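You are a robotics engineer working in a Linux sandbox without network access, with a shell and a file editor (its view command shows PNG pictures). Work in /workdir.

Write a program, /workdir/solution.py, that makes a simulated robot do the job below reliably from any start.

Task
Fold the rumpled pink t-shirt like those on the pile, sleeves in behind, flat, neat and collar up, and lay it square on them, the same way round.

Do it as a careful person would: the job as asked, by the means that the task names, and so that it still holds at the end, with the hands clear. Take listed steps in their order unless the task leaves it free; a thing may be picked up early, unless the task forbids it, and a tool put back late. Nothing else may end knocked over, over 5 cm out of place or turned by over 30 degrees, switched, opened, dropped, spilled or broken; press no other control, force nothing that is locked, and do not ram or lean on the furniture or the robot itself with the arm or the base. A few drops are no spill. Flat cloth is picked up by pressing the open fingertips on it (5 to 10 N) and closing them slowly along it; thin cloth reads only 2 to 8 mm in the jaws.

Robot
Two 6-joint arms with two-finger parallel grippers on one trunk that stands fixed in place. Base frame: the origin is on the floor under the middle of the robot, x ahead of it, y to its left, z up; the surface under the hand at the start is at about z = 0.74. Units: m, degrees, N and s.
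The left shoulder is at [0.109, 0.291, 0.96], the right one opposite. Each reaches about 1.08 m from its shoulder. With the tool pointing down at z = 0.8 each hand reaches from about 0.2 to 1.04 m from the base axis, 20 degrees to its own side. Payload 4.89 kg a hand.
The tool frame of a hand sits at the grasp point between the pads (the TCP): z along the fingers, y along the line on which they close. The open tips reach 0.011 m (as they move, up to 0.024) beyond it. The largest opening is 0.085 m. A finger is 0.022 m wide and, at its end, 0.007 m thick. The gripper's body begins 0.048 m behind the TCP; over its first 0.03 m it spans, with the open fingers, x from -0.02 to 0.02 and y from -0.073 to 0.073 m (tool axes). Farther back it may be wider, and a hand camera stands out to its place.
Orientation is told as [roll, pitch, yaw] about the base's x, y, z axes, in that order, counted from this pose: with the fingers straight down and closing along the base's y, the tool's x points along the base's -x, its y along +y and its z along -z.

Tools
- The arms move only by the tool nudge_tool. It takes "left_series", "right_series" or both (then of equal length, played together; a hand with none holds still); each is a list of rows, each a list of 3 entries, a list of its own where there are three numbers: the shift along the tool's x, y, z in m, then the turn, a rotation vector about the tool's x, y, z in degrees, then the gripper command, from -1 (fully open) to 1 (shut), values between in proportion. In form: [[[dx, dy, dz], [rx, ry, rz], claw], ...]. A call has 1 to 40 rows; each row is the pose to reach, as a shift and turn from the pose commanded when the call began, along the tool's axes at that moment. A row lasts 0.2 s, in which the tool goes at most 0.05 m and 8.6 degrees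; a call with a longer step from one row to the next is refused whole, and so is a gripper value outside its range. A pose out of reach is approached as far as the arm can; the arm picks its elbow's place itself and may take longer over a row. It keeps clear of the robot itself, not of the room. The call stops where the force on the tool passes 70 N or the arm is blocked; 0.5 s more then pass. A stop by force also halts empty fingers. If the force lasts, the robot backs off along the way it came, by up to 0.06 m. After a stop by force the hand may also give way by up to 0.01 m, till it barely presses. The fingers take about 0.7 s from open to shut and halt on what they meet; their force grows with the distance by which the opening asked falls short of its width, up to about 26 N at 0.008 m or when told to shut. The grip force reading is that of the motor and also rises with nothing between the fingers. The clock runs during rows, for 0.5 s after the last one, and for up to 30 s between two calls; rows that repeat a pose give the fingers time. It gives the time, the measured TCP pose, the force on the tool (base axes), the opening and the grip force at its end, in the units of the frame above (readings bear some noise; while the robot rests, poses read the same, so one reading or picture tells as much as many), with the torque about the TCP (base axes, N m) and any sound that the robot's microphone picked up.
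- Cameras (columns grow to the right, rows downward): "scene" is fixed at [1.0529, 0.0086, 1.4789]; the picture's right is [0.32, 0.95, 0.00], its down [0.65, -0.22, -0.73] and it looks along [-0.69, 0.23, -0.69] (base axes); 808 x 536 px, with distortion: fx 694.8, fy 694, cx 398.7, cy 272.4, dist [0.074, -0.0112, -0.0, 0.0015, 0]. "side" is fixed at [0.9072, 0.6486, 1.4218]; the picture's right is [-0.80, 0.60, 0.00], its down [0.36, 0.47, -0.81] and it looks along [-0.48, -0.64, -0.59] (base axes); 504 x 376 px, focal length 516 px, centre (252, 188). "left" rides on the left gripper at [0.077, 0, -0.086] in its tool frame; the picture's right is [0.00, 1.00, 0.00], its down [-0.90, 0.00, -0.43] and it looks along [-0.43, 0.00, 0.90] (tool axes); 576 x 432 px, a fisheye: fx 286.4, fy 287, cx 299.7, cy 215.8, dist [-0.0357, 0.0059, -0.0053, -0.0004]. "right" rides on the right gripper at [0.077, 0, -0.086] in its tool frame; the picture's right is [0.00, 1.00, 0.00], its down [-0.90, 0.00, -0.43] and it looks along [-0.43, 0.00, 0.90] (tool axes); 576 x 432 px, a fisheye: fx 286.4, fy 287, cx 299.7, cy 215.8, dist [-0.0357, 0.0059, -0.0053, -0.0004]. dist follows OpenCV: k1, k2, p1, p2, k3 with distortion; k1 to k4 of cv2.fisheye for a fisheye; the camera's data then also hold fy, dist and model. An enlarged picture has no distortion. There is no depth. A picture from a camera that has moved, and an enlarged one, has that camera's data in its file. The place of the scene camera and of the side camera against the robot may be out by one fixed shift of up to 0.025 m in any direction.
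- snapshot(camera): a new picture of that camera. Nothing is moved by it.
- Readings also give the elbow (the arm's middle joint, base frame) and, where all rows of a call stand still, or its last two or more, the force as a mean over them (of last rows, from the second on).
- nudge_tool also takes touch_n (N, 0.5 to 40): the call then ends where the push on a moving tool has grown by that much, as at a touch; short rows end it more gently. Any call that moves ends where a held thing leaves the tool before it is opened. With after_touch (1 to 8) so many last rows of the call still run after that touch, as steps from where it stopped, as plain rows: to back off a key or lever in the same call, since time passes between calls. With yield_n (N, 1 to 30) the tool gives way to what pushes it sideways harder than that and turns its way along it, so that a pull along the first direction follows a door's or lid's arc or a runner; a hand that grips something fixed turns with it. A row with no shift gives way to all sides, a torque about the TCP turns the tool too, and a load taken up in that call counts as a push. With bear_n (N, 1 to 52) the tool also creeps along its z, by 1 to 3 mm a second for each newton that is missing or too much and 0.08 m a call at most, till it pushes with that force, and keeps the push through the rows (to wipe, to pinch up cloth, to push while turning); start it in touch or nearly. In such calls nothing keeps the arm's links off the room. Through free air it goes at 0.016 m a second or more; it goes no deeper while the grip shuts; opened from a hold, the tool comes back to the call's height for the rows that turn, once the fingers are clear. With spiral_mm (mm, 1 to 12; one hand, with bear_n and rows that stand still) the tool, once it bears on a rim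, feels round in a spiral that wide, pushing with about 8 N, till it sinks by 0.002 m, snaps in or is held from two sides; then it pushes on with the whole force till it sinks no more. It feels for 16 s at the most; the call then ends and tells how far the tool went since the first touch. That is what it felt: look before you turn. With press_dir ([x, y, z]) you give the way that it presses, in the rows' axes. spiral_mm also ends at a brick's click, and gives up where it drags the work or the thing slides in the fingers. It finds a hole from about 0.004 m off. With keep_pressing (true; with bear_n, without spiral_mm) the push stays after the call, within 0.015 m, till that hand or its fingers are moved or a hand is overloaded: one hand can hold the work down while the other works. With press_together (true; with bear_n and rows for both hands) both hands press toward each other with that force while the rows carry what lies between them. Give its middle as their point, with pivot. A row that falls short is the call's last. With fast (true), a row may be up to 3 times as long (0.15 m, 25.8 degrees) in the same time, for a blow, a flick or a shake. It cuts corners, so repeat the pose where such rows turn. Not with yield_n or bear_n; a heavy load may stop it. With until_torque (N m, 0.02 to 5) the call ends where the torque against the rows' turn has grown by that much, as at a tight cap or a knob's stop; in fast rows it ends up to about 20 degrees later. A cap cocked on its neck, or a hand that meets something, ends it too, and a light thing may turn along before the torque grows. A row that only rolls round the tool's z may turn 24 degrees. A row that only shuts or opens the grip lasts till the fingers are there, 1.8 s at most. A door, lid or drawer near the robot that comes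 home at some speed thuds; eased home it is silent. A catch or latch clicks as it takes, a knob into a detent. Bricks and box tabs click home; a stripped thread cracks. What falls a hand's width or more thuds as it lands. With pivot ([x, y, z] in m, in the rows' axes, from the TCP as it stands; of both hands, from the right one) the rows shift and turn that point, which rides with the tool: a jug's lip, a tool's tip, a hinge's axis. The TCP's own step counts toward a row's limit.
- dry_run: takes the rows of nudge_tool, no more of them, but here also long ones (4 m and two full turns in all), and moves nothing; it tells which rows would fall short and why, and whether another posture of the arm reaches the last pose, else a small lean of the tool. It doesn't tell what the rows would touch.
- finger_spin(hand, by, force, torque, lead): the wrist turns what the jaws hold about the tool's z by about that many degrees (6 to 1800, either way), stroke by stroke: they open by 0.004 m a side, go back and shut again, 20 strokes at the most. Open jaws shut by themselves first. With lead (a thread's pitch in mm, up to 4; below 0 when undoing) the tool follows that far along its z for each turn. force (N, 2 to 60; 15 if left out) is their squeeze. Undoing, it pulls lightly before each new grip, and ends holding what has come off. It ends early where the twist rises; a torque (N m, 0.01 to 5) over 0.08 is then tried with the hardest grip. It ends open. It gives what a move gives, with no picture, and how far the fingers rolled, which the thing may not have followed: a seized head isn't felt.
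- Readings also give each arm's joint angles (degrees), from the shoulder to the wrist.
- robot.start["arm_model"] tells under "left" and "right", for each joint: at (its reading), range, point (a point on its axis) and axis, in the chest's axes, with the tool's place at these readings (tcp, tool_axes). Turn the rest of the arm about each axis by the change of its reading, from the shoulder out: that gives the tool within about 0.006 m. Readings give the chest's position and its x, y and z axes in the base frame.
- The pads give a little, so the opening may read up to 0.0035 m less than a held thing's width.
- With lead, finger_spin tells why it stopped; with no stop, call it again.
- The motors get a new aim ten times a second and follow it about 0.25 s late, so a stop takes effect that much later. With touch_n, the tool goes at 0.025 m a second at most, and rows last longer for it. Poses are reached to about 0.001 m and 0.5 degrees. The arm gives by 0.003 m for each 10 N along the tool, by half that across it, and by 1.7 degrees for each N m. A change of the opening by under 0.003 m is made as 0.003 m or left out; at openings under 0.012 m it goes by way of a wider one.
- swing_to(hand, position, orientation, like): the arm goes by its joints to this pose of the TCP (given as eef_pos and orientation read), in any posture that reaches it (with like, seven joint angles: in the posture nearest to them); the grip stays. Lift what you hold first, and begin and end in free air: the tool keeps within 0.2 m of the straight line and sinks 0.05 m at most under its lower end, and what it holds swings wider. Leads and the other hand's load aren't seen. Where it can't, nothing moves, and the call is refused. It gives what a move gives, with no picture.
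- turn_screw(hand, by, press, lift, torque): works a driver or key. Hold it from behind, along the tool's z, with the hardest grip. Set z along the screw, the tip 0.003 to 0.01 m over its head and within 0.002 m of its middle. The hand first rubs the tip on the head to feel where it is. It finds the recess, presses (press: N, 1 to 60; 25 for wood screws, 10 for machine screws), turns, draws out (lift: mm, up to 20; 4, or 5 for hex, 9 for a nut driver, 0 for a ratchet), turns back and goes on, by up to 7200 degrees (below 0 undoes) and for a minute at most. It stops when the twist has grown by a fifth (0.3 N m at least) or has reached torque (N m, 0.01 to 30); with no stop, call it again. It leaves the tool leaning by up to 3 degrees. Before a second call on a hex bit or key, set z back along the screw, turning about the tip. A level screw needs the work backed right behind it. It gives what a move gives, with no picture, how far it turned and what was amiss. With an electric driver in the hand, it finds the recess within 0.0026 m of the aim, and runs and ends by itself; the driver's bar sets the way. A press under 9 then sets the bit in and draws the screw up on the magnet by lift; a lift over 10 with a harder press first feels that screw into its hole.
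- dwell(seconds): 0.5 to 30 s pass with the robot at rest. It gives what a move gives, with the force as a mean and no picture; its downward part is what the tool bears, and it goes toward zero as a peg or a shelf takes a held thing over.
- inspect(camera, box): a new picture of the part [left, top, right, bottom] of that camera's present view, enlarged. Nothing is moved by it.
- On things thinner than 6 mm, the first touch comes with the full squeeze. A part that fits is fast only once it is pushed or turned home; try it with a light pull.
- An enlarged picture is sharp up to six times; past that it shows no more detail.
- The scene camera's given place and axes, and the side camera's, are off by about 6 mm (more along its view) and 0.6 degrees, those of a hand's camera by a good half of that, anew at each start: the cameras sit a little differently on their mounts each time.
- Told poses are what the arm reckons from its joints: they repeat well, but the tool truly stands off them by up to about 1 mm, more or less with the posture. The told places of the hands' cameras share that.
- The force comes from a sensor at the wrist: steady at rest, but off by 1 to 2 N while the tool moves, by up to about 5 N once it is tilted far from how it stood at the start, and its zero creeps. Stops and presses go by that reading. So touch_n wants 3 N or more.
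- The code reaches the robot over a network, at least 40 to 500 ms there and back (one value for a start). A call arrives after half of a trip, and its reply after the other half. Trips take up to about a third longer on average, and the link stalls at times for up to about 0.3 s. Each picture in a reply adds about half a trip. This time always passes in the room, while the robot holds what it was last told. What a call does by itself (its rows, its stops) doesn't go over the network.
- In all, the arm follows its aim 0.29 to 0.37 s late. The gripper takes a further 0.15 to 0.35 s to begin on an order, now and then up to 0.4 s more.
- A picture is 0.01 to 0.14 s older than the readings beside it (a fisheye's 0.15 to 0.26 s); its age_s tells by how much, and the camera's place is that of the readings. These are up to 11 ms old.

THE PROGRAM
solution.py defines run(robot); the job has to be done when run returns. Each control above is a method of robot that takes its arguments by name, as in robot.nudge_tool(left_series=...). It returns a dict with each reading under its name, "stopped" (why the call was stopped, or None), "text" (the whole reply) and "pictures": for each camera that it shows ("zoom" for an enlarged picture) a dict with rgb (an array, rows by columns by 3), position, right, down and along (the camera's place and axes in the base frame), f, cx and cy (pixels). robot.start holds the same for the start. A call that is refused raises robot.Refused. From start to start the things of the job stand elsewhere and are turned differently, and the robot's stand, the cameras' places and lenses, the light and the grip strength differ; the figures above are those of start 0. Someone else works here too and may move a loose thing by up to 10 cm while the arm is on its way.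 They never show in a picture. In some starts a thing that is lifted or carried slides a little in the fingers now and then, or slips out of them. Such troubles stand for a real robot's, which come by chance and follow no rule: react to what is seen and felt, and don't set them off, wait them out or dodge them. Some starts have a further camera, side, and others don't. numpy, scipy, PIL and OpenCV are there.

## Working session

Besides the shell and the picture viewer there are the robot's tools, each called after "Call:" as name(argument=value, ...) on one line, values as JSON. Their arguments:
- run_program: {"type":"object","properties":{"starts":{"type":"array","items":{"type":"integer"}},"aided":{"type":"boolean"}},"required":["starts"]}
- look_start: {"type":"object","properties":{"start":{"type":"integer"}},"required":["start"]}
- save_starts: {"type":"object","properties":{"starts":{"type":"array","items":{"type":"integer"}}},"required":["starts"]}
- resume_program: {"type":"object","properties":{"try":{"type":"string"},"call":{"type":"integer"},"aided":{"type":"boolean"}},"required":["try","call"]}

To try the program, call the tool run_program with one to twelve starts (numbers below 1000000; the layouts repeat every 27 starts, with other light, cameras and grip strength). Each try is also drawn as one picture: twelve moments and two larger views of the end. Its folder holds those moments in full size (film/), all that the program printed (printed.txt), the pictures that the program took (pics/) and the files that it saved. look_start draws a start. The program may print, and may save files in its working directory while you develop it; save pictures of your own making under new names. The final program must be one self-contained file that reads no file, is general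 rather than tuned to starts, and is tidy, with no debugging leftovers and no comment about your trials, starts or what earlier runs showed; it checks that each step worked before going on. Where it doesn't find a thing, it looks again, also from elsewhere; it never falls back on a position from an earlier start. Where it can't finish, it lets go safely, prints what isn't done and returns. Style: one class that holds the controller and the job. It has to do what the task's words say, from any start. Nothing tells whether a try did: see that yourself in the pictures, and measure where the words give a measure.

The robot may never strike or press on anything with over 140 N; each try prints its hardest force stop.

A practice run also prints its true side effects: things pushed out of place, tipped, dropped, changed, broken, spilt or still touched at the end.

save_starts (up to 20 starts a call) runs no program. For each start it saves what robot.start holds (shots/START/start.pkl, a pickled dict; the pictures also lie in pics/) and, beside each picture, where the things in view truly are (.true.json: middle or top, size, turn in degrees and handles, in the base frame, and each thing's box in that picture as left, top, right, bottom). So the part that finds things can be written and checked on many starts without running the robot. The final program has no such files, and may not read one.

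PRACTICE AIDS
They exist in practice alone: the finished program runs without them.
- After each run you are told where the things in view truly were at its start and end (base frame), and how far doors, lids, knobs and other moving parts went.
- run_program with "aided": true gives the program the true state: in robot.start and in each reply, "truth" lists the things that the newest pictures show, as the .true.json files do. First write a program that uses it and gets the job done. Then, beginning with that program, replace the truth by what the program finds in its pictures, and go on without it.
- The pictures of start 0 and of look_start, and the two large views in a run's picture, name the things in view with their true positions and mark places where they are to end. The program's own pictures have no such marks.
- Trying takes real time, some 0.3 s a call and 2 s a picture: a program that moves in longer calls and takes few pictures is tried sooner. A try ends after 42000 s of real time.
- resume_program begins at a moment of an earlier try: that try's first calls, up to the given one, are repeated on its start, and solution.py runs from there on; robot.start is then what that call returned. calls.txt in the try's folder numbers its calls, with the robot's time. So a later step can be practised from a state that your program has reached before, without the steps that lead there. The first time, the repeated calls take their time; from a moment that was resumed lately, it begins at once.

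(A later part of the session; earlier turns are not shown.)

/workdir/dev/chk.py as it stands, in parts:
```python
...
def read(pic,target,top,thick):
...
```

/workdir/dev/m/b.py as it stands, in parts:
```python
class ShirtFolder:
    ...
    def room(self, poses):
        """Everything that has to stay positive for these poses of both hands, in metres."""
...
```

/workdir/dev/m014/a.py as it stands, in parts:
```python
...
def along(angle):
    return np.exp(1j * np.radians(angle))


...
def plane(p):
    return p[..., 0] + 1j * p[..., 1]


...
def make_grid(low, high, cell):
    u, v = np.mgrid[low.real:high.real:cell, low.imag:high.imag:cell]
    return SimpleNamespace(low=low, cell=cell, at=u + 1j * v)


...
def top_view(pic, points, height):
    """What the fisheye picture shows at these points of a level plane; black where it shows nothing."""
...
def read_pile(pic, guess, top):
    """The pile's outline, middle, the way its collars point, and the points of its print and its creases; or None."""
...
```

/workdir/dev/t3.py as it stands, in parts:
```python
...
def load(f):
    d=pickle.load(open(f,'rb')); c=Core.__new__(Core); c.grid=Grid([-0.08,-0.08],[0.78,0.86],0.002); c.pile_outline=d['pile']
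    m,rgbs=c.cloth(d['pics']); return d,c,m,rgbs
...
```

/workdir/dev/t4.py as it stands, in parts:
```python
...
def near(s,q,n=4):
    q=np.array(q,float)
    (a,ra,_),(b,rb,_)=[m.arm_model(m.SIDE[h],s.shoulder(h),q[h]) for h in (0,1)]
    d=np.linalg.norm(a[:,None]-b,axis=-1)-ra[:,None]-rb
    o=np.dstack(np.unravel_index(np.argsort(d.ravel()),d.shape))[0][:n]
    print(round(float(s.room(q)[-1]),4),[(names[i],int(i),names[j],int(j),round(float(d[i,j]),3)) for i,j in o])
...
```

View /workdir/pics/a.png

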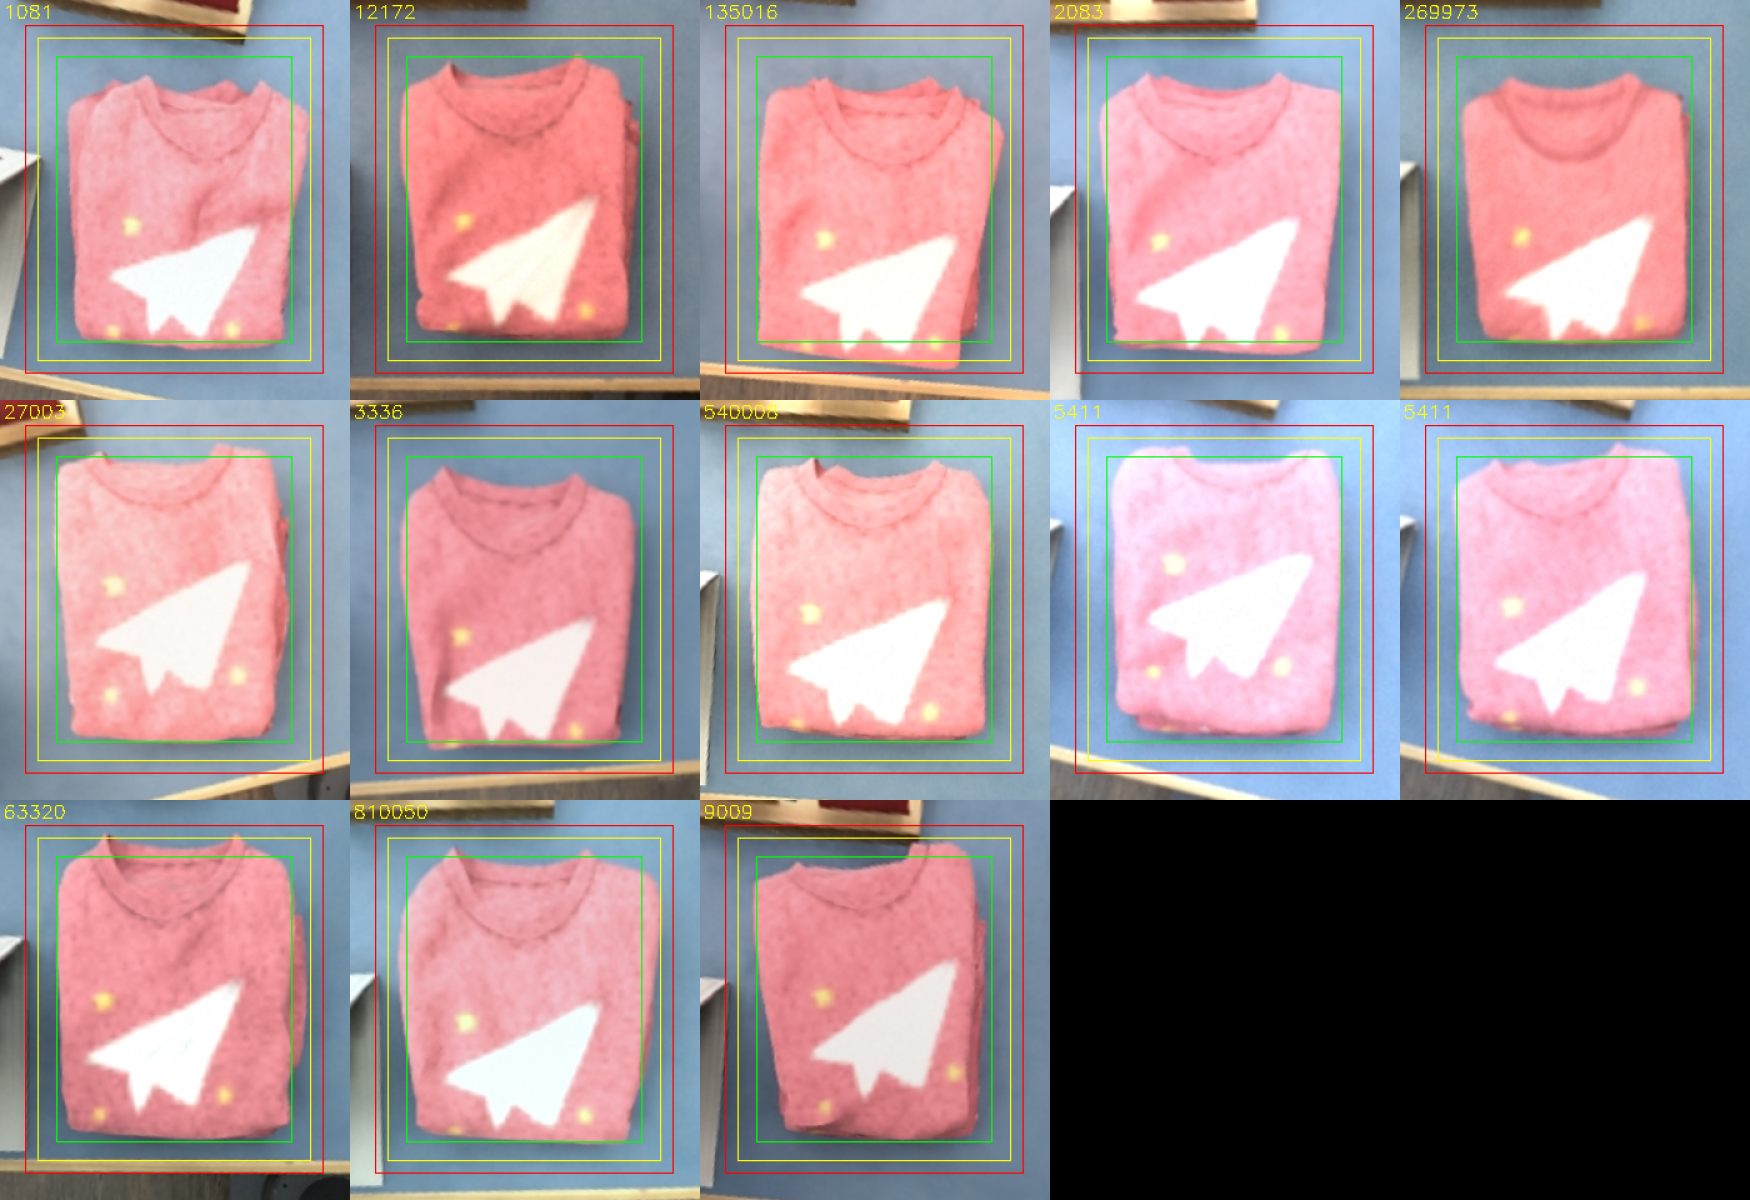

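```bash
cd /workdir; tail -5 runs/014_start810050/log.txt | cut -c1-200; grep -E "^pile \(|fits" runs/014_start810050/log.txt; echo; grep -m1 -B8 -A8 "would meet" runs/014_start269973/log.txt | cut -c1-200; grep "^table" runs/014_start{269973,135016}/log.txt; echo; grep -m1 -B6 -A10 "would meet" runs/014_start135016/log.txt | cut -c1-200; echo;  grep -B6 -A3 "FAILED" runs/014_start27003/log.txt | cut -c1-200
```

```text
  File "solution.py", line 1201, in check_pile
    note("beyond %.3f creases %d area %.2f" % (beyond, creases, len(after.print) / len(before.print)), np.round((after.print.mean() - before.print.mean()) / before.axis, 3))  #dev
                                                                ~~~~~~~~~~~~~~~~~^~~~~~~~~~~~~~~~~~~
ZeroDivisionError: division by zero

   fits [] area 0.032 print 0 []
   fits [27.5, 5.6, 5.1] area 0.105 print 0 [None]
   fits [6.7, 6.1, 5.9] area 0.143 print 1374 [None, 'top']
   fits [8.2, 6.5, 6.0] area 0.138 print 0 [None, 'top', 'hem']
   fits [7.8, 7.6, 7.5] area 0.149 print 0 [None, 'top', 'hem', 'top']
pile (0.1636+0.702j) axis -1.2 0 0
pile (0.1618+0.7073j) axis 0.0 0 0
pile (0.1698+0.7003j) axis -4.1 1250 14

   stance [[0.203, 0.326, 0.001, 97.276, 1.612, 15.015, 0.056], [0.219, 0.202, 0.0, 97.042, 32.463, 14.987, 0.056]] 0.1
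lift_packet/pinch      t=227.2 r=5500 n=8 | 0.204 0.326 0.031 98 2 15 F-1 w56.0 | 0.219 0.203 0.030 97 32 15 F0 w56.4 dev[0, 0, 0, 0] room 0.012#24  
lift_packet/pinch      t=230.3 r=5658 n=9 | 0.176 0.322 0.004 97 1 15 F8 w8.0 | 0.191 0.200 0.003 97 33 15 F3 w6.1 dev[0, 0, 0, 0] room 0.012#24  
ut_on_pile/lift_packet t=232.7 r=5762 n=8 | 0.063 0.308 0.263 98 3 0 F-1 w7.2 | 0.079 0.185 0.266 97 32 0 F-0 w5.5 dev[0, 0, 2, 2] room 0.009#24 off 0.005 
   hands 2 lean 45 short 0.000 skew -0.008j
attempt/put_on_pile    t=237.4 r=5932 n=16 | 0.262 0.759 0.243 87 5 -26 F-0 w7.2 | 0.256 0.633 0.244 90 33 -47 F1 w5.5 dev[0, 0, 1, 21] room 0.008#12  
attempt/put_on_pile    t=241.2 r=6084 n=13 | 0.078 0.766 0.070 93 10 -35 F-1 w7.2 | 0.072 0.641 0.071 89 31 -56 F2 w5.5 dev[0, 0, 11, 17] room 0.008#10  
put_on_pile/release    t=243.0 r=6185 n=5 | 0.036 0.768 0.074 97 11 -30 F-0 w34.0 | 0.037 0.642 0.074 91 33 -56 F2 w34.4 dev[0, 0, 6, 2] room 0.007#24 off 0.068 
      TEXT right hand out of reach, approached as far as the arm can: row 4 (row 4: the arm would meet the other arm; short by 0.007 m and 0.0 degrees)
put_on_pile/release    t=244.2 r=6194 n=3 | 0.035 0.768 0.101 96 11 -29 F-1 w34.0 | 0.036 0.642 0.079 91 33 -56 F1 w34.4 off 0.062 
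      TEXT right hand out of reach, approached as far as the arm can: row 1 (row 1: the arm would meet the other arm; short by 0.026 m and 0.0 degrees)
FAILED an arm did not get through: it fell short 
run/let_go             t=245.9 r=6199 n=4 | 0.035 0.768 0.201 96 11 -29 F-1 w40.1 | 0.036 0.642 0.199 91 32 -56 F1 w40.5 dev[0, 0, 0, 0] room 0.012#24  
lay_flat/search        t=248.2 r=6204 n=7 | 0.267 0.455 0.444 -8 -6 0 F-1 w85.1 | 0.252 0.062 0.445 8 -4 0 F0 w84.7 dev[0, 0, 2, 1] room 0.010#24  
  keep k15_lay_flat None 
lay_flat/search        t=250.3 r=6212 n=3 | 0.266 0.605 0.445 -8 -6 0 F-0 w85.1 | 0.201 0.208 0.456 8 2 0 F0 w84.7 dev[0, 0, 0, 0] room 0.033#12  
  keep k16_lay_flat None 
runs/014_start269973/log.txt:table [ 0.444 -0.188  0.74 ] 0.0 heap (0.116+0.342j) pile (0.161+0.702j) span 0.596 near 0.012 mid 0.260
runs/014_start135016/log.txt:table [ 0.252 -0.084  0.74 ] -45.0 heap (0.201+0.345j) pile (0.162+0.628j) span 0.520 near 0.012 mid 0.260

lift_by_hem/spread     t=121.0 r=3692 n=14 | 0.037 0.449 0.005 64 -22 -11 F-0 w2.6 | 0.345 0.447 0.003 140 -14 7 F2 w2.3 dev[0, 0, 0, 11] room 0.010#12 off 0.005 
spread/release         t=123.7 r=3757 n=5 | 0.037 0.478 0.075 64 -23 -11 F-1 w30.0 | 0.347 0.477 0.072 137 -7 0 F0 w30.4 dev[0, 0, 0, 8] room 0.008#21  
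look/search            t=125.8 r=3762 n=7 | 0.173 0.455 0.446 14 -4 0 F-1 w85.1 | 0.337 0.101 0.443 31 -5 0 F-0 w85.1 dev[0, 0, 0, 3] room 0.008#21  
  keep k06_lift_by_hem None 
   stance [[0.337, 0.458, 0.0, -52.548, -7.34, 1.608, 0.042], [0.042, 0.474, -0.0, 16.362, 26.679, -1.083, 0.042]] 3.7
take_edge/pinch        t=129.5 r=3776 n=8 | 0.311 0.457 0.156 -45 -3 4 F1 w41.6 | 0.085 0.415 0.160 24 29 4 F-1 w42.2 dev[3, 5, 5, 9] room -0.001#24 off 0.149 
      TEXT left hand out of reach, approached as far as the arm can: row 7 (row 7: the arm would meet the other arm; short by 0.047 m and 9.0 degrees)
      TEXT right hand out of reach, approached as far as the arm can: row 7 (row 7: the arm would meet the other arm; short by 0.095 m and 11.0 degrees)
take_edge/pinch        t=131.0 r=3780 n=4 | 0.311 0.457 0.156 -45 -3 4 F0 w46.9 | 0.085 0.415 0.160 24 29 4 F-1 w47.2 off 0.149 
      TEXT left hand out of reach, approached as far as the arm can: row 1 (row 1: the arm would meet the other arm; short by 0.011 m and 3.0 degrees)
      TEXT right hand out of reach, approached as far as the arm can: row 1 (row 1: the arm would meet the other arm; short by 0.03 m and 4.0 degrees)
FAILED an arm did not get through: it fell short
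lay_flat/let_go        t=132.5 r=3784 n=3 | 0.311 0.458 0.200 -46 12 -1 F-0 w46.9 | 0.085 0.415 0.200 41 36 29 F-2 w47.2 dev[1, 1, 14, 25] room -0.006#24  
look/search            t=134.4 r=3789 n=5 | 0.171 0.457 0.448 14 -4 0 F0 w85.1 | 0.336 0.101 0.445 30 -6 0 F0 w85.1 dev[0, 0, 0, 0] room 0.032#0  
  keep k07_lay_flat None 
   fits [8.8, 7.5, 7.4] area 0.145 print 1132 [None, 'top', 'hem', 'hem']
   plans [('hem', 0.151, [(0.152+0j), (-0.152+0j)]), ('top', 0.078, [(-0.155+0.367j), (0.142+0.375j)])]

funnel/pinch           t=57.5 r=2075 n=8 | 0.342 0.375 0.040 -115 0 0 F0 w49.9 | 0.284 0.046 0.114 21 0 0 F-0 w6.7 dev[0, 0, 0, 0] room 0.048#9  
funnel/pinch           t=60.4 r=2240 n=9 | 0.342 0.375 0.004 -115 0 0 F5 w5.3 | 0.284 0.046 0.114 21 0 0 F-0 w6.7 dev[0, 0, 0, 0] room 0.041#9  
funnel/spread          t=63.7 r=2446 n=7 | 0.365 0.431 0.397 -85 0 0 F-1 w4.3 | 0.364 0.058 0.400 20 0 0 F-1 w6.7 dev[0, 0, 0, 0] room 0.065#4  
funnel/spread          t=67.0 r=2602 n=11 | 0.365 0.462 0.398 -85 0 0 F-1 w3.2 | 0.364 0.027 0.399 20 0 0 F-1 w6.7 dev[0, 0, 0, 0] room 0.065#16 off 0.079 touch
   gap 0.423 run 0.340 length 0.300
funnel/spread          t=71.6 r=2769 n=15 | 0.164 0.457 0.004 -85 2 25 F1 w0.0 | 0.164 0.033 0.005 20 23 -9 F-1 w6.5 dev[0, 0, 0, 0] room 0.019#11  
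FAILED the shirt slipped out of a hand
lay_flat/let_go        t=74.3 r=2915 n=5 | 0.164 0.457 0.200 -85 2 25 F-1 w40.0 | 0.163 0.032 0.199 20 23 -9 F-1 w40.4 dev[0, 0, 0, 0] room 0.022#11  
look/search            t=76.5 r=2921 n=6 | 0.356 0.440 0.447 -8 -5 0 F-0 w85.2 | 0.358 0.052 0.446 8 -6 0 F0 w85.2 dev[0, 0, 0, 0] room 0.054#18  
  keep k03_lay_flat None 
```

```bash
cd /workdir; export OMP_NUM_THREADS=1 OPENBLAS_NUM_THREADS=1; cat > dev/whites.py <<'E'
import sys,glob,pickle,numpy as np,cv2; sys.path.insert(0,'/workdir/dev'); from stages import m
for r in sorted(glob.glob('runs/01[1-4]_*')):
    fs=[f for f in sorted(glob.glob(r+'/k*pile.pkl')) if 'put_on' not in f]
    if not fs: continue
    d=pickle.load(open(fs[0],'rb')); p=d['pics'][0]; b=m.read_pile(p,d['pile'].mean(),.042); ax=b.axis*np.sign(b.axis.real)
    g=m.make_grid(-.004-.004j,.004+.004j,.002).at
    c=lambda z,h:np.median(m.top_view(p,b.middle+ax*(z+g),h).reshape(-1,3),0).astype(int).tolist()
    print(r[5:].ljust(16),len(b.print),'print',c(-.06-.015j,.042),'pink',c(.02+.03j,.042),'table',c(-.14j,0),c(.02-.2j,0))
E
python3 dev/whites.py
```

```text
011_start0       1294 print [248, 252, 254] pink [246, 194, 198] table [148, 179, 203] [152, 185, 210]
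011_start1       1241 print [238, 241, 242] pink [237, 172, 173] table [143, 160, 177] [143, 161, 177]
011_start11      1383 print [255, 255, 254] pink [255, 146, 143] table [126, 145, 155] [127, 149, 161]
011_start14      1086 print [253, 255, 255] pink [255, 164, 168] table [123, 151, 171] [119, 148, 170]
011_start16      1307 print [254, 254, 253] pink [254, 188, 196] table [157, 185, 213] [157, 185, 214]
011_start2       1318 print [255, 255, 254] pink [255, 196, 201] table [158, 178, 200] [153, 175, 200]
011_start21      1236 print [250, 244, 240] pink [250, 181, 189] table [149, 179, 207] [150, 182, 208]
011_start22      1251 print [255, 251, 249] pink [254, 166, 165] table [136, 156, 170] [132, 156, 172]
011_start24      1080 print [248, 247, 248] pink [249, 148, 153] table [113, 138, 158] [111, 137, 158]
011_start4       1284 print [251, 254, 255] pink [251, 199, 204] table [155, 178, 202] [152, 179, 205]
011_start5       1039 print [255, 253, 248] pink [239, 138, 143] table [108, 134, 153] [107, 132, 152]
012_start0       1348 print [255, 255, 255] pink [255, 204, 209] table [156, 190, 216] [162, 196, 223]
012_start1       1227 print [240, 243, 245] pink [241, 172, 174] table [146, 163, 180] [143, 163, 181]
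012_start11      1370 print [255, 255, 252] pink [253, 145, 142] table [126, 145, 155] [126, 148, 160]
012_start14      1165 print [255, 255, 255] pink [255, 178, 182] table [133, 163, 185] [130, 161, 183]
012_start2       1443 print [255, 255, 255] pink [255, 216, 222] table [172, 193, 218] [166, 190, 217]
012_start21      1338 print [255, 255, 252] pink [253, 188, 196] table [157, 190, 217] [156, 189, 218]
012_start22      1101 print [241, 236, 233] pink [240, 157, 156] table [128, 148, 161] [125, 148, 163]
012_start24      1082 print [254, 253, 253] pink [251, 150, 154] table [116, 140, 160] [113, 139, 159]
012_start3       1227 print [238, 244, 248] pink [239, 163, 170] table [119, 152, 175] [118, 151, 175]
012_start4       1261 print [242, 245, 248] pink [243, 188, 194] table [149, 171, 194] [146, 171, 196]
012_start5       980 print [240, 238, 235] pink [227, 131, 136] table [101, 126, 144] [101, 127, 147]
013_start1       1322 print [255, 255, 255] pink [254, 192, 194] table [162, 181, 200] [161, 183, 201]
013_start11      1347 print [255, 254, 247] pink [249, 143, 140] table [122, 140, 151] [123, 144, 154]
013_start15      1805 print [255, 255, 255] pink [255, 237, 241] table [191, 223, 253] [188, 222, 252]
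013_start16      1367 print [254, 254, 254] pink [254, 197, 204] table [166, 196, 224] [166, 197, 225]
013_start18      1040 print [239, 237, 233] pink [232, 134, 138] table [106, 129, 145] [105, 129, 148]
013_start21      1372 print [254, 254, 251] pink [254, 190, 199] table [158, 192, 220] [158, 191, 219]
013_start23      1142 print [253, 254, 255] pink [252, 163, 169] table [128, 153, 174] [128, 157, 181]
013_start25      1166 print [255, 254, 252] pink [255, 170, 171] table [133, 158, 175] [135, 162, 179]
013_start28      1224 print [241, 243, 247] pink [239, 174, 171] table [144, 164, 175] [144, 167, 179]
013_start4       1510 print [255, 254, 254] pink [254, 222, 227] table [176, 202, 227] [172, 202, 231]
013_start8       1359 print [255, 255, 255] pink [255, 206, 217] table [157, 187, 219] [160, 193, 227]
014_start1081    1200 print [234, 239, 240] pink [233, 172, 178] table [136, 160, 184] [137, 164, 189]
014_start12172   1330 print [255, 255, 250] pink [255, 148, 146] table [123, 139, 152] [120, 138, 153]
014_start135016  1126 print [255, 248, 243] pink [255, 170, 171] table [151, 164, 181] [151, 165, 184]
014_start2083    1339 print [255, 254, 255] pink [255, 187, 202] table [149, 179, 212] [150, 183, 220]
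014_start269973  1170 print [242, 242, 240] pink [240, 148, 149] table [118, 141, 157] [120, 147, 164]
014_start27003   1215 print [245, 243, 239] pink [245, 186, 185] table [152, 173, 191] [149, 171, 190]
014_start3336    977 print [251, 243, 240] pink [249, 158, 168] table [117, 145, 172] [114, 144, 171]
014_start540008  1354 print [255, 254, 255] pink [255, 199, 198] table [150, 175, 193] [149, 179, 198]
014_start5411    1466 print [254, 254, 255] pink [255, 212, 239] table [158, 198, 250] [158, 203, 254]
014_start63320   1188 print [255, 255, 255] pink [254, 158, 167] table [115, 147, 172] [117, 153, 178]
014_start810050  0 print [223, 243, 255] pink [221, 167, 176] table [119, 154, 177] [118, 155, 181]
014_start9009    984 print [246, 241, 240] pink [246, 145, 154] table [120, 141, 164] [119, 142, 166]
```

```bash
cd /workdir; export OMP_NUM_THREADS=1 OPENBLAS_NUM_THREADS=1; grep -B3 -A1 "would meet" runs/014_start269973/log.txt | tail -7 | cut -c1-200; grep -B3 -A3 "would meet" runs/014_start5411/log.txt | cut -c1-200;  grep "^table" runs/014_start5411/log.txt; cat > dev/t7.py <<'E'
import sys,re,glob; sys.path.insert(0,'/workdir/dev'); from t4 import *
for f in sorted(glob.glob('runs/01[234]_*/log.txt')):
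    L=open(f).read().split('\n')
    for k,l in enumerate(L):
        if l.startswith('table'):
            v=[float(x) for x in re.findall(r'-?\d+\.?\d*',l)[:4]]; s=S(complex(v[0],v[1])); s.axes=m.Rotation.from_euler('z',v[3],degrees=True).as_matrix()
        p=l.split('|')
        if len(p)==3 and ('would meet' in L[k+1] or 'put_on_pile/release' in l):
            q=np.array([[float(x) for x in t.split()[:6]]+[float(t.split()[7][1:])/1000] for t in p[1:]])
            if s.room(q)[-1]>.02: continue
            print('*' if 'would meet' in L[k+1] else ' ',f[5:-8],p[0][:12],np.round(q[:,3:6]).astype(int).ravel().tolist(),end=' '); near(s,q,3)
E
python3 dev/t7.py | tr -d "'" | cut -c1-220
```

```text
attempt/put_on_pile    t=460.8 r=9302 n=16 | 0.256 0.757 0.235 87 5 -26 F-1 w7.2 | 0.253 0.636 0.235 90 33 -46 F1 w6.8 dev[0, 0, 2, 20] room 0.008#12  
attempt/put_on_pile    t=465.8 r=9430 n=13 | 0.083 0.764 0.069 92 9 -34 F0 w7.2 | 0.075 0.644 0.071 89 30 -57 F1 w6.8 dev[0, 0, 12, 16] room 0.008#12  
put_on_pile/release    t=467.7 r=9489 n=5 | 0.041 0.766 0.073 95 10 -30 F-0 w34.4 | 0.038 0.646 0.074 92 33 -57 F2 w34.0 dev[0, 0, 5, 3] room 0.006#24 off 0.067 
      TEXT right hand out of reach, approached as far as the arm can: row 4 (row 4: the arm would meet the other arm; short by 0.005 m and 0.0 degrees)
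put_on_pile/release    t=468.8 r=9502 n=3 | 0.039 0.767 0.100 95 10 -30 F-1 w34.4 | 0.038 0.646 0.080 92 33 -57 F1 w34.0 off 0.061 
      TEXT right hand out of reach, approached as far as the arm can: row 1 (row 1: the arm would meet the other arm; short by 0.025 m and 0.0 degrees)
FAILED an arm did not get through: it fell short 
take_edge/pinch        t=343.6 r=7979 n=9 | 0.569 0.443 0.002 -66 0 0 F5 w3.2 | 0.559 0.170 0.003 37 0 0 F6 w2.3 dev[0, 0, 0, 0] room 0.037#0  
lift_by_hem/spread     t=347.1 r=8045 n=12 | 0.219 0.073 0.507 7 13 -36 F1 w3.2 | 0.453 0.076 0.508 131 -1 1 F-0 w2.3 dev[0, 0, 36, 1] room 0.009#0  
lift_by_hem/spread     t=349.4 r=8092 n=5 | 0.195 0.073 0.506 5 11 -36 F1 w3.2 | 0.483 0.076 0.508 131 -6 -5 F-0 w2.3 dev[0, 0, 5, 10] room 0.010#24 off 0.026 
      TEXT left hand out of reach, approached as far as the arm can: row 3 (row 3: the arm would meet the other arm; short by 0.004 m and 1.0 degrees)
   gap 0.276 run 0.410 length 0.410
lift_by_hem/spread     t=353.6 r=8171 n=14 | 0.197 0.482 0.003 5 -2 -17 F1 w3.2 | 0.476 0.482 0.002 131 -18 16 F2 w2.3 dev[0, 0, 27, 1] room 0.008#0  
spread/release         t=355.6 r=8201 n=5 | 0.197 0.513 0.072 5 -1 -11 F0 w29.9 | 0.477 0.513 0.073 133 -13 10 F1 w30.4 dev[0, 0, 6, 6] room 0.008#21  
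table [ 0.244 -0.484  0.74 ] 0.0 heap (0.181+0.334j) pile (0.146+0.668j) span 0.576 near 0.156 mid 0.316
  012_start0 put_on_pile/ [108, 18, -45, 92, 31, -45] 0.0115 [(cam, 6, fing, 2, 0.017), (cam, 6, back, 8, 0.022), (cam, 6, tip, 0, 0.027)]
  012_start14 put_on_pile/ [102, 14, -44, 92, 32, -53] 0.0124 [(cam, 6, back, 8, 0.018), (cam, 6, fing, 2, 0.025), (cam, 6, knuck, 4, 0.028)]
  012_start2 put_on_pile/ [102, 18, -48, 88, 32, -49] 0.01 [(cam, 6, fing, 2, 0.016), (cam, 6, back, 8, 0.019), (cam, 6, tip, 0, 0.026)]
  012_start22 put_on_pile/ [93, 22, 20, 100, 35, 0] 0.012 [(cam, 6, back, 8, 0.018), (cam, 6, knuck, 4, 0.023), (cam, 6, fing, 2, 0.027)]
* 012_start3 lift_by_hem/ [33, -2, -22, 128, -3, -3] 0.0152 [(cam, 6, elbow, 31, 0.021), (cam, 6, elbow, 32, 0.022), (cam, 7, elbow, 32, 0.041)]
  012_start3 put_on_pile/ [72, 20, 29, 77, 32, -1] 0.0127 [(cam, 6, back, 8, 0.019), (cam, 6, knuck, 4, 0.03), (cam, 6, body, 10, 0.032)]
  012_start5 put_on_pile/ [98, 24, 11, 99, 33, -8] 0.0156 [(cam, 6, fing, 2, 0.022), (cam, 6, knuck, 4, 0.023), (cam, 6, back, 8, 0.027)]
  013_start15 put_on_pile/ [95, 13, -37, 87, 32, -56] 0.011 [(cam, 6, back, 8, 0.017), (cam, 6, fing, 2, 0.017), (cam, 6, knuck, 4, 0.017)]
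  013_start15 put_on_pile/ [94, 11, -36, 92, 35, -57] 0.0123 [(cam, 6, knuck, 4, 0.018), (cam, 6, back, 8, 0.019), (cam, 6, fing, 2, 0.022)]
  013_start16 put_on_pile/ [94, 6, -46, 96, 32, -45] 0.0142 [(cam, 6, back, 8, 0.02), (cam, 6, back, 9, 0.036), (cam, 6, body, 10, 0.039)]
  013_start21 put_on_pile/ [94, 3, -46, 98, 31, -44] 0.0158 [(cam, 6, back, 8, 0.022), (cam, 6, back, 9, 0.035), (cam, 6, body, 10, 0.041)]
  013_start23 put_on_pile/ [100, 13, -39, 91, 32, -55] 0.0137 [(cam, 6, back, 8, 0.02), (cam, 6, fing, 2, 0.024), (cam, 6, knuck, 4, 0.024)]
  013_start25 put_on_pile/ [99, 18, 0, 96, 34, -27] 0.0115 [(cam, 6, fing, 2, 0.018), (cam, 6, knuck, 4, 0.023), (cam, 6, tip, 0, 0.032)]
* 013_start28 fold_side/pi [1, 0, -1, 14, 15, 3] 0.0103 [(fore, 27, body, 15, 0.017), (fore, 28, body, 15, 0.018), (elbow, 32, link, 17, 0.027)]
* 013_start28 fold_side/pi [1, 1, -2, 13, 15, 3] 0.0098 [(fore, 27, body, 15, 0.017), (fore, 28, body, 15, 0.017), (elbow, 32, link, 17, 0.023)]
* 013_start28 run/let_go   [1, 3, -2, 13, 15, 3] 0.0154 [(fore, 27, body, 15, 0.022), (fore, 28, body, 15, 0.028), (fore, 27, body, 14, 0.036)]
* 013_start28 run/let_go   [1, 3, -2, 14, 15, 4] 0.0142 [(fore, 27, body, 15, 0.021), (elbow, 32, link, 17, 0.025), (elbow, 32, link, 18, 0.026)]
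  013_start4 put_on_pile/ [96, 13, -38, 93, 36, -57] 0.0099 [(cam, 6, back, 8, 0.016), (cam, 6, fing, 2, 0.018), (cam, 6, knuck, 4, 0.018)]
  013_start4 put_on_pile/ [96, 9, -41, 98, 37, -54] 0.0121 [(cam, 6, back, 8, 0.018), (cam, 6, body, 10, 0.033), (cam, 6, knuck, 4, 0.035)]
  013_start8 put_on_pile/ [101, 9, -36, 99, 36, -46] 0.0111 [(cam, 6, back, 8, 0.017), (cam, 6, body, 10, 0.032), (cam, 6, knuck, 4, 0.034)]
  014_start12172 put_on_pile/ [90, 17, 19, 98, 37, -2] 0.0121 [(cam, 6, back, 8, 0.018), (cam, 6, knuck, 4, 0.026), (cam, 6, body, 10, 0.03)]
* 014_start135016 take_edge/pi [-45, -3, 4, 24, 29, 4] -0.0066 [(fore, 27, body, 15, -0.0), (fore, 28, body, 15, 0.006), (fore, 27, body, 14, 0.012)]
* 014_start135016 take_edge/pi [-45, -3, 4, 24, 29, 4] -0.0066 [(fore, 27, body, 15, -0.0), (fore, 28, body, 15, 0.006), (fore, 27, body, 14, 0.012)]
  014_start135016 put_on_pile/ [92, 5, -46, 95, 32, -45] 0.0117 [(cam, 6, back, 8, 0.018), (cam, 6, back, 9, 0.033), (cam, 6, body, 10, 0.037)]
  014_start2083 put_on_pile/ [96, 12, -36, 93, 35, -58] 0.0104 [(cam, 6, knuck, 4, 0.016), (cam, 6, back, 8, 0.017), (cam, 6, fing, 2, 0.019)]
* 014_start269973 put_on_pile/ [97, 11, -30, 91, 33, -56] 0.0134 [(cam, 6, knuck, 4, 0.019), (cam, 6, back, 8, 0.02), (cam, 6, fing, 2, 0.024)]
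* 014_start269973 put_on_pile/ [96, 11, -29, 91, 33, -56] 0.0185 [(cam, 6, knuck, 4, 0.026), (upper, 33, body, 15, 0.026), (upper, 34, body, 15, 0.03)]
* 014_start269973 put_on_pile/ [95, 10, -30, 92, 33, -57] 0.0114 [(cam, 6, knuck, 4, 0.017), (cam, 6, back, 8, 0.02), (cam, 6, fing, 2, 0.023)]
* 014_start269973 put_on_pile/ [95, 10, -30, 92, 33, -57] 0.0175 [(cam, 6, knuck, 4, 0.024), (upper, 33, body, 15, 0.027), (cam, 6, back, 8, 0.03)]
  014_start27003 put_on_pile/ [71, 13, 25, 73, 33, -8] 0.0106 [(cam, 6, back, 8, 0.017), (cam, 6, knuck, 4, 0.018), (cam, 6, body, 10, 0.025)]
  014_start3336 put_on_pile/ [94, 11, -36, 91, 37, -56] 0.013 [(cam, 6, back, 8, 0.019), (cam, 6, knuck, 4, 0.02), (cam, 6, fing, 2, 0.023)]
  014_start540008 put_on_pile/ [103, 11, -38, 96, 34, -46] 0.0104 [(cam, 6, back, 8, 0.016), (cam, 6, body, 10, 0.031), (cam, 6, fing, 2, 0.031)]
  014_start63320 put_on_pile/ [93, 16, 10, 98, 35, -11] 0.0137 [(cam, 6, back, 8, 0.02), (cam, 6, knuck, 4, 0.02), (cam, 6, fing, 2, 0.026)]
  014_start810050 put_on_pile/ [97, 14, -38, 89, 32, -57] 0.01 [(cam, 6, back, 8, 0.016), (cam, 6, knuck, 4, 0.016), (cam, 6, fing, 2, 0.016)]
  014_start9009 put_on_pile/ [95, 8, 3, 103, 36, -24] 0.0181 [(cam, 6, knuck, 4, 0.024), (cam, 6, back, 8, 0.026), (cam, 6, fing, 2, 0.032)]
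```

```bash
cd /workdir; export OMP_NUM_THREADS=1 OPENBLAS_NUM_THREADS=1; cat > dev/reg2.py <<'E'
import sys,glob,pickle,re,json,types,numpy as np; sys.path.insert(0,'/workdir/dev'); from stages import m
END={1081:(.652+.566j,.758+.566j),2083:(.654+.178j,.754+.181j),3336:(.727+.466j,.839+.466j),5411:(.402+.198j,.508+.245j),9009:(.425+.224j,.541+.245j),12172:(.34+.349j,.451+.356j),27003:(.456+.304j,.579+.285j),63320:(.378+.318j,.506+.326j),135016:(.801+.271j,.876+.189j),269973:(.59+.523j,.698+.531j),540008:(.616+.516j,.72+.526j),810050:(.654+.521j,.77+.525j)}
for n,(c,nk) in END.items():
    r='runs/014_start%d'%n; T=[t for f in glob.glob('shots/%d/pics/*.true.json'%(n%27)) for t in json.load(open(f))['things'] if t['name'].startswith('folded') and t['centre'][2]>.76][0]
    pc,ax=complex(*T['centre'][:2]),m.along(T['yaw']+90); log=open(r+'/log.txt').read()
    d=pickle.load(open(sorted(glob.glob(r+'/k*pile.pkl'))[0],'rb')); R=m.plane(d['axes'][:,0]); W=lambda z:m.plane(d['origin'])+z*R
    seg=log[:log.rindex('   hands')]; P=[complex(x) for x in re.findall(r'^pile \((\S+)\)',seg,re.M)][-2:]
    e=complex(re.findall(r'error (\S+)',seg)[-1]); f=lambda z:'(%3d %3d)'%(round(1000*z.real),round(1000*z.imag))
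    tail=log[log.rindex('   hands'):].split('\n'); pin=[l for l in seg.split('\n') if 'lift_packet' in l]
    print(str(n).ljust(7),'raw',f((W(P[0])-pc)/ax),'turned',f((W(P[1])-pc)/ax),'corr',f((W(P[0]-e)-pc)/ax),'centre',f((c-pc)/ax),'neck',f((nk-pc)/ax),re.findall(r'size \S+ \S+',seg)[-1],tail[0][9:],re.findall(r'w(\S+)',pin[-1]), [t.split()[5] for l in tail[1:3] for t in l.split('|')[1:]])
E
python3 dev/reg2.py | tr -d "'"
```

```text
1081    raw ( -5  -3) turned ( -1  -3) corr ( -3  -2) centre (-18  -8) neck ( 86 -30) size 0.216 0.180 1 lean 45 short 0.000 skew 0j [5.5, 84.7] [-37, 0, -45, 0]
2083    raw ( -8   0) turned (  1  -4) corr ( -3   0) centre (-16   1) neck ( 84   8) size 0.230 0.169 2 lean 45 short 0.000 skew (-0.003-0.001j) [7.5, 6.8] [-23, -22, -36, -58]
3336    raw ( -4  -4) turned ( -2  -3) corr ( -3  -3) centre (-15   2) neck ( 96  11) size 0.223 0.166 2 lean 45 short 0.020 skew (0.002+0j) [6.7, 6.5] [-53, -65, -37, -56]
5411    raw ( -5   5) turned ( -3  -2) corr ( -2   2) centre ( -2   4) neck (112  22) size 0.213 0.186 2 lean 30 short 0.000 skew 0j [6.9, 5.5] [-15, -15, -3, -30]
9009    raw ( -5  -6) turned (  0  -1) corr ( -4  -2) centre (  0   3) neck (118  12) size 0.222 0.154 2 lean 30 short 0.000 skew (-0.001-0.004j) [6.8, 7.1] [-16, -14, -3, -30]
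12172   raw ( -5  -1) turned (  0  -4) corr ( -2  -1) centre ( -6   3) neck (105  10) size 0.222 0.182 2 lean 0 short 0.000 skew (0.002-0.003j) [6.4, 5.6] [0, 0, 14, -6]
27003   raw ( -6  -4) turned (  0  -4) corr ( -3  -3) centre ( -3  -1) neck (121  13) size 0.229 0.170 2 lean 0 short 0.000 skew (-0.001-0.003j) [7.6, 5.6] [0, 0, 19, -5]
63320   raw ( -6   1) turned (  2  -4) corr ( -1   0) centre ( -3  -4) neck (125   2) size 0.216 0.179 2 lean 15 short 0.000 skew (-0.004-0.005j) [6.8, 7.1] [-8, -8, 2, -17]
135016  raw ( -4  -2) turned (  0   0) corr ( -2   0) centre (-22   1) neck ( 88 -13) size 0.218 0.176 2 lean 45 short 0.000 skew (-0.001-0.003j) [7.3, 6.9] [-22, -22, -46, -45]
269973  raw ( -1  -2) turned ( -2   0) corr ( -2  -1) centre (-10   6) neck ( 98  11) size 0.214 0.168 2 lean 45 short 0.000 skew -0.008j [7.2, 7.2] [-26, -46, -34, -57]
540008  raw ( -9   1) turned (  0  -3) corr ( -3   1) centre ( -4   1) neck (100   8) size 0.218 0.185 2 lean 45 short 0.000 skew (-0.001-0.006j) [6.4, 5.6] [-34, -55, -45, -45]
810050  raw (  0  -3) turned ( -2   2) corr ( -2  -1) centre ( -6  -4) neck (110   2) size 0.222 0.181 2 lean 45 short 0.012 skew (0.005-0.008j) [6.4, 5.5] [-49, -64, -38, -57]
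```

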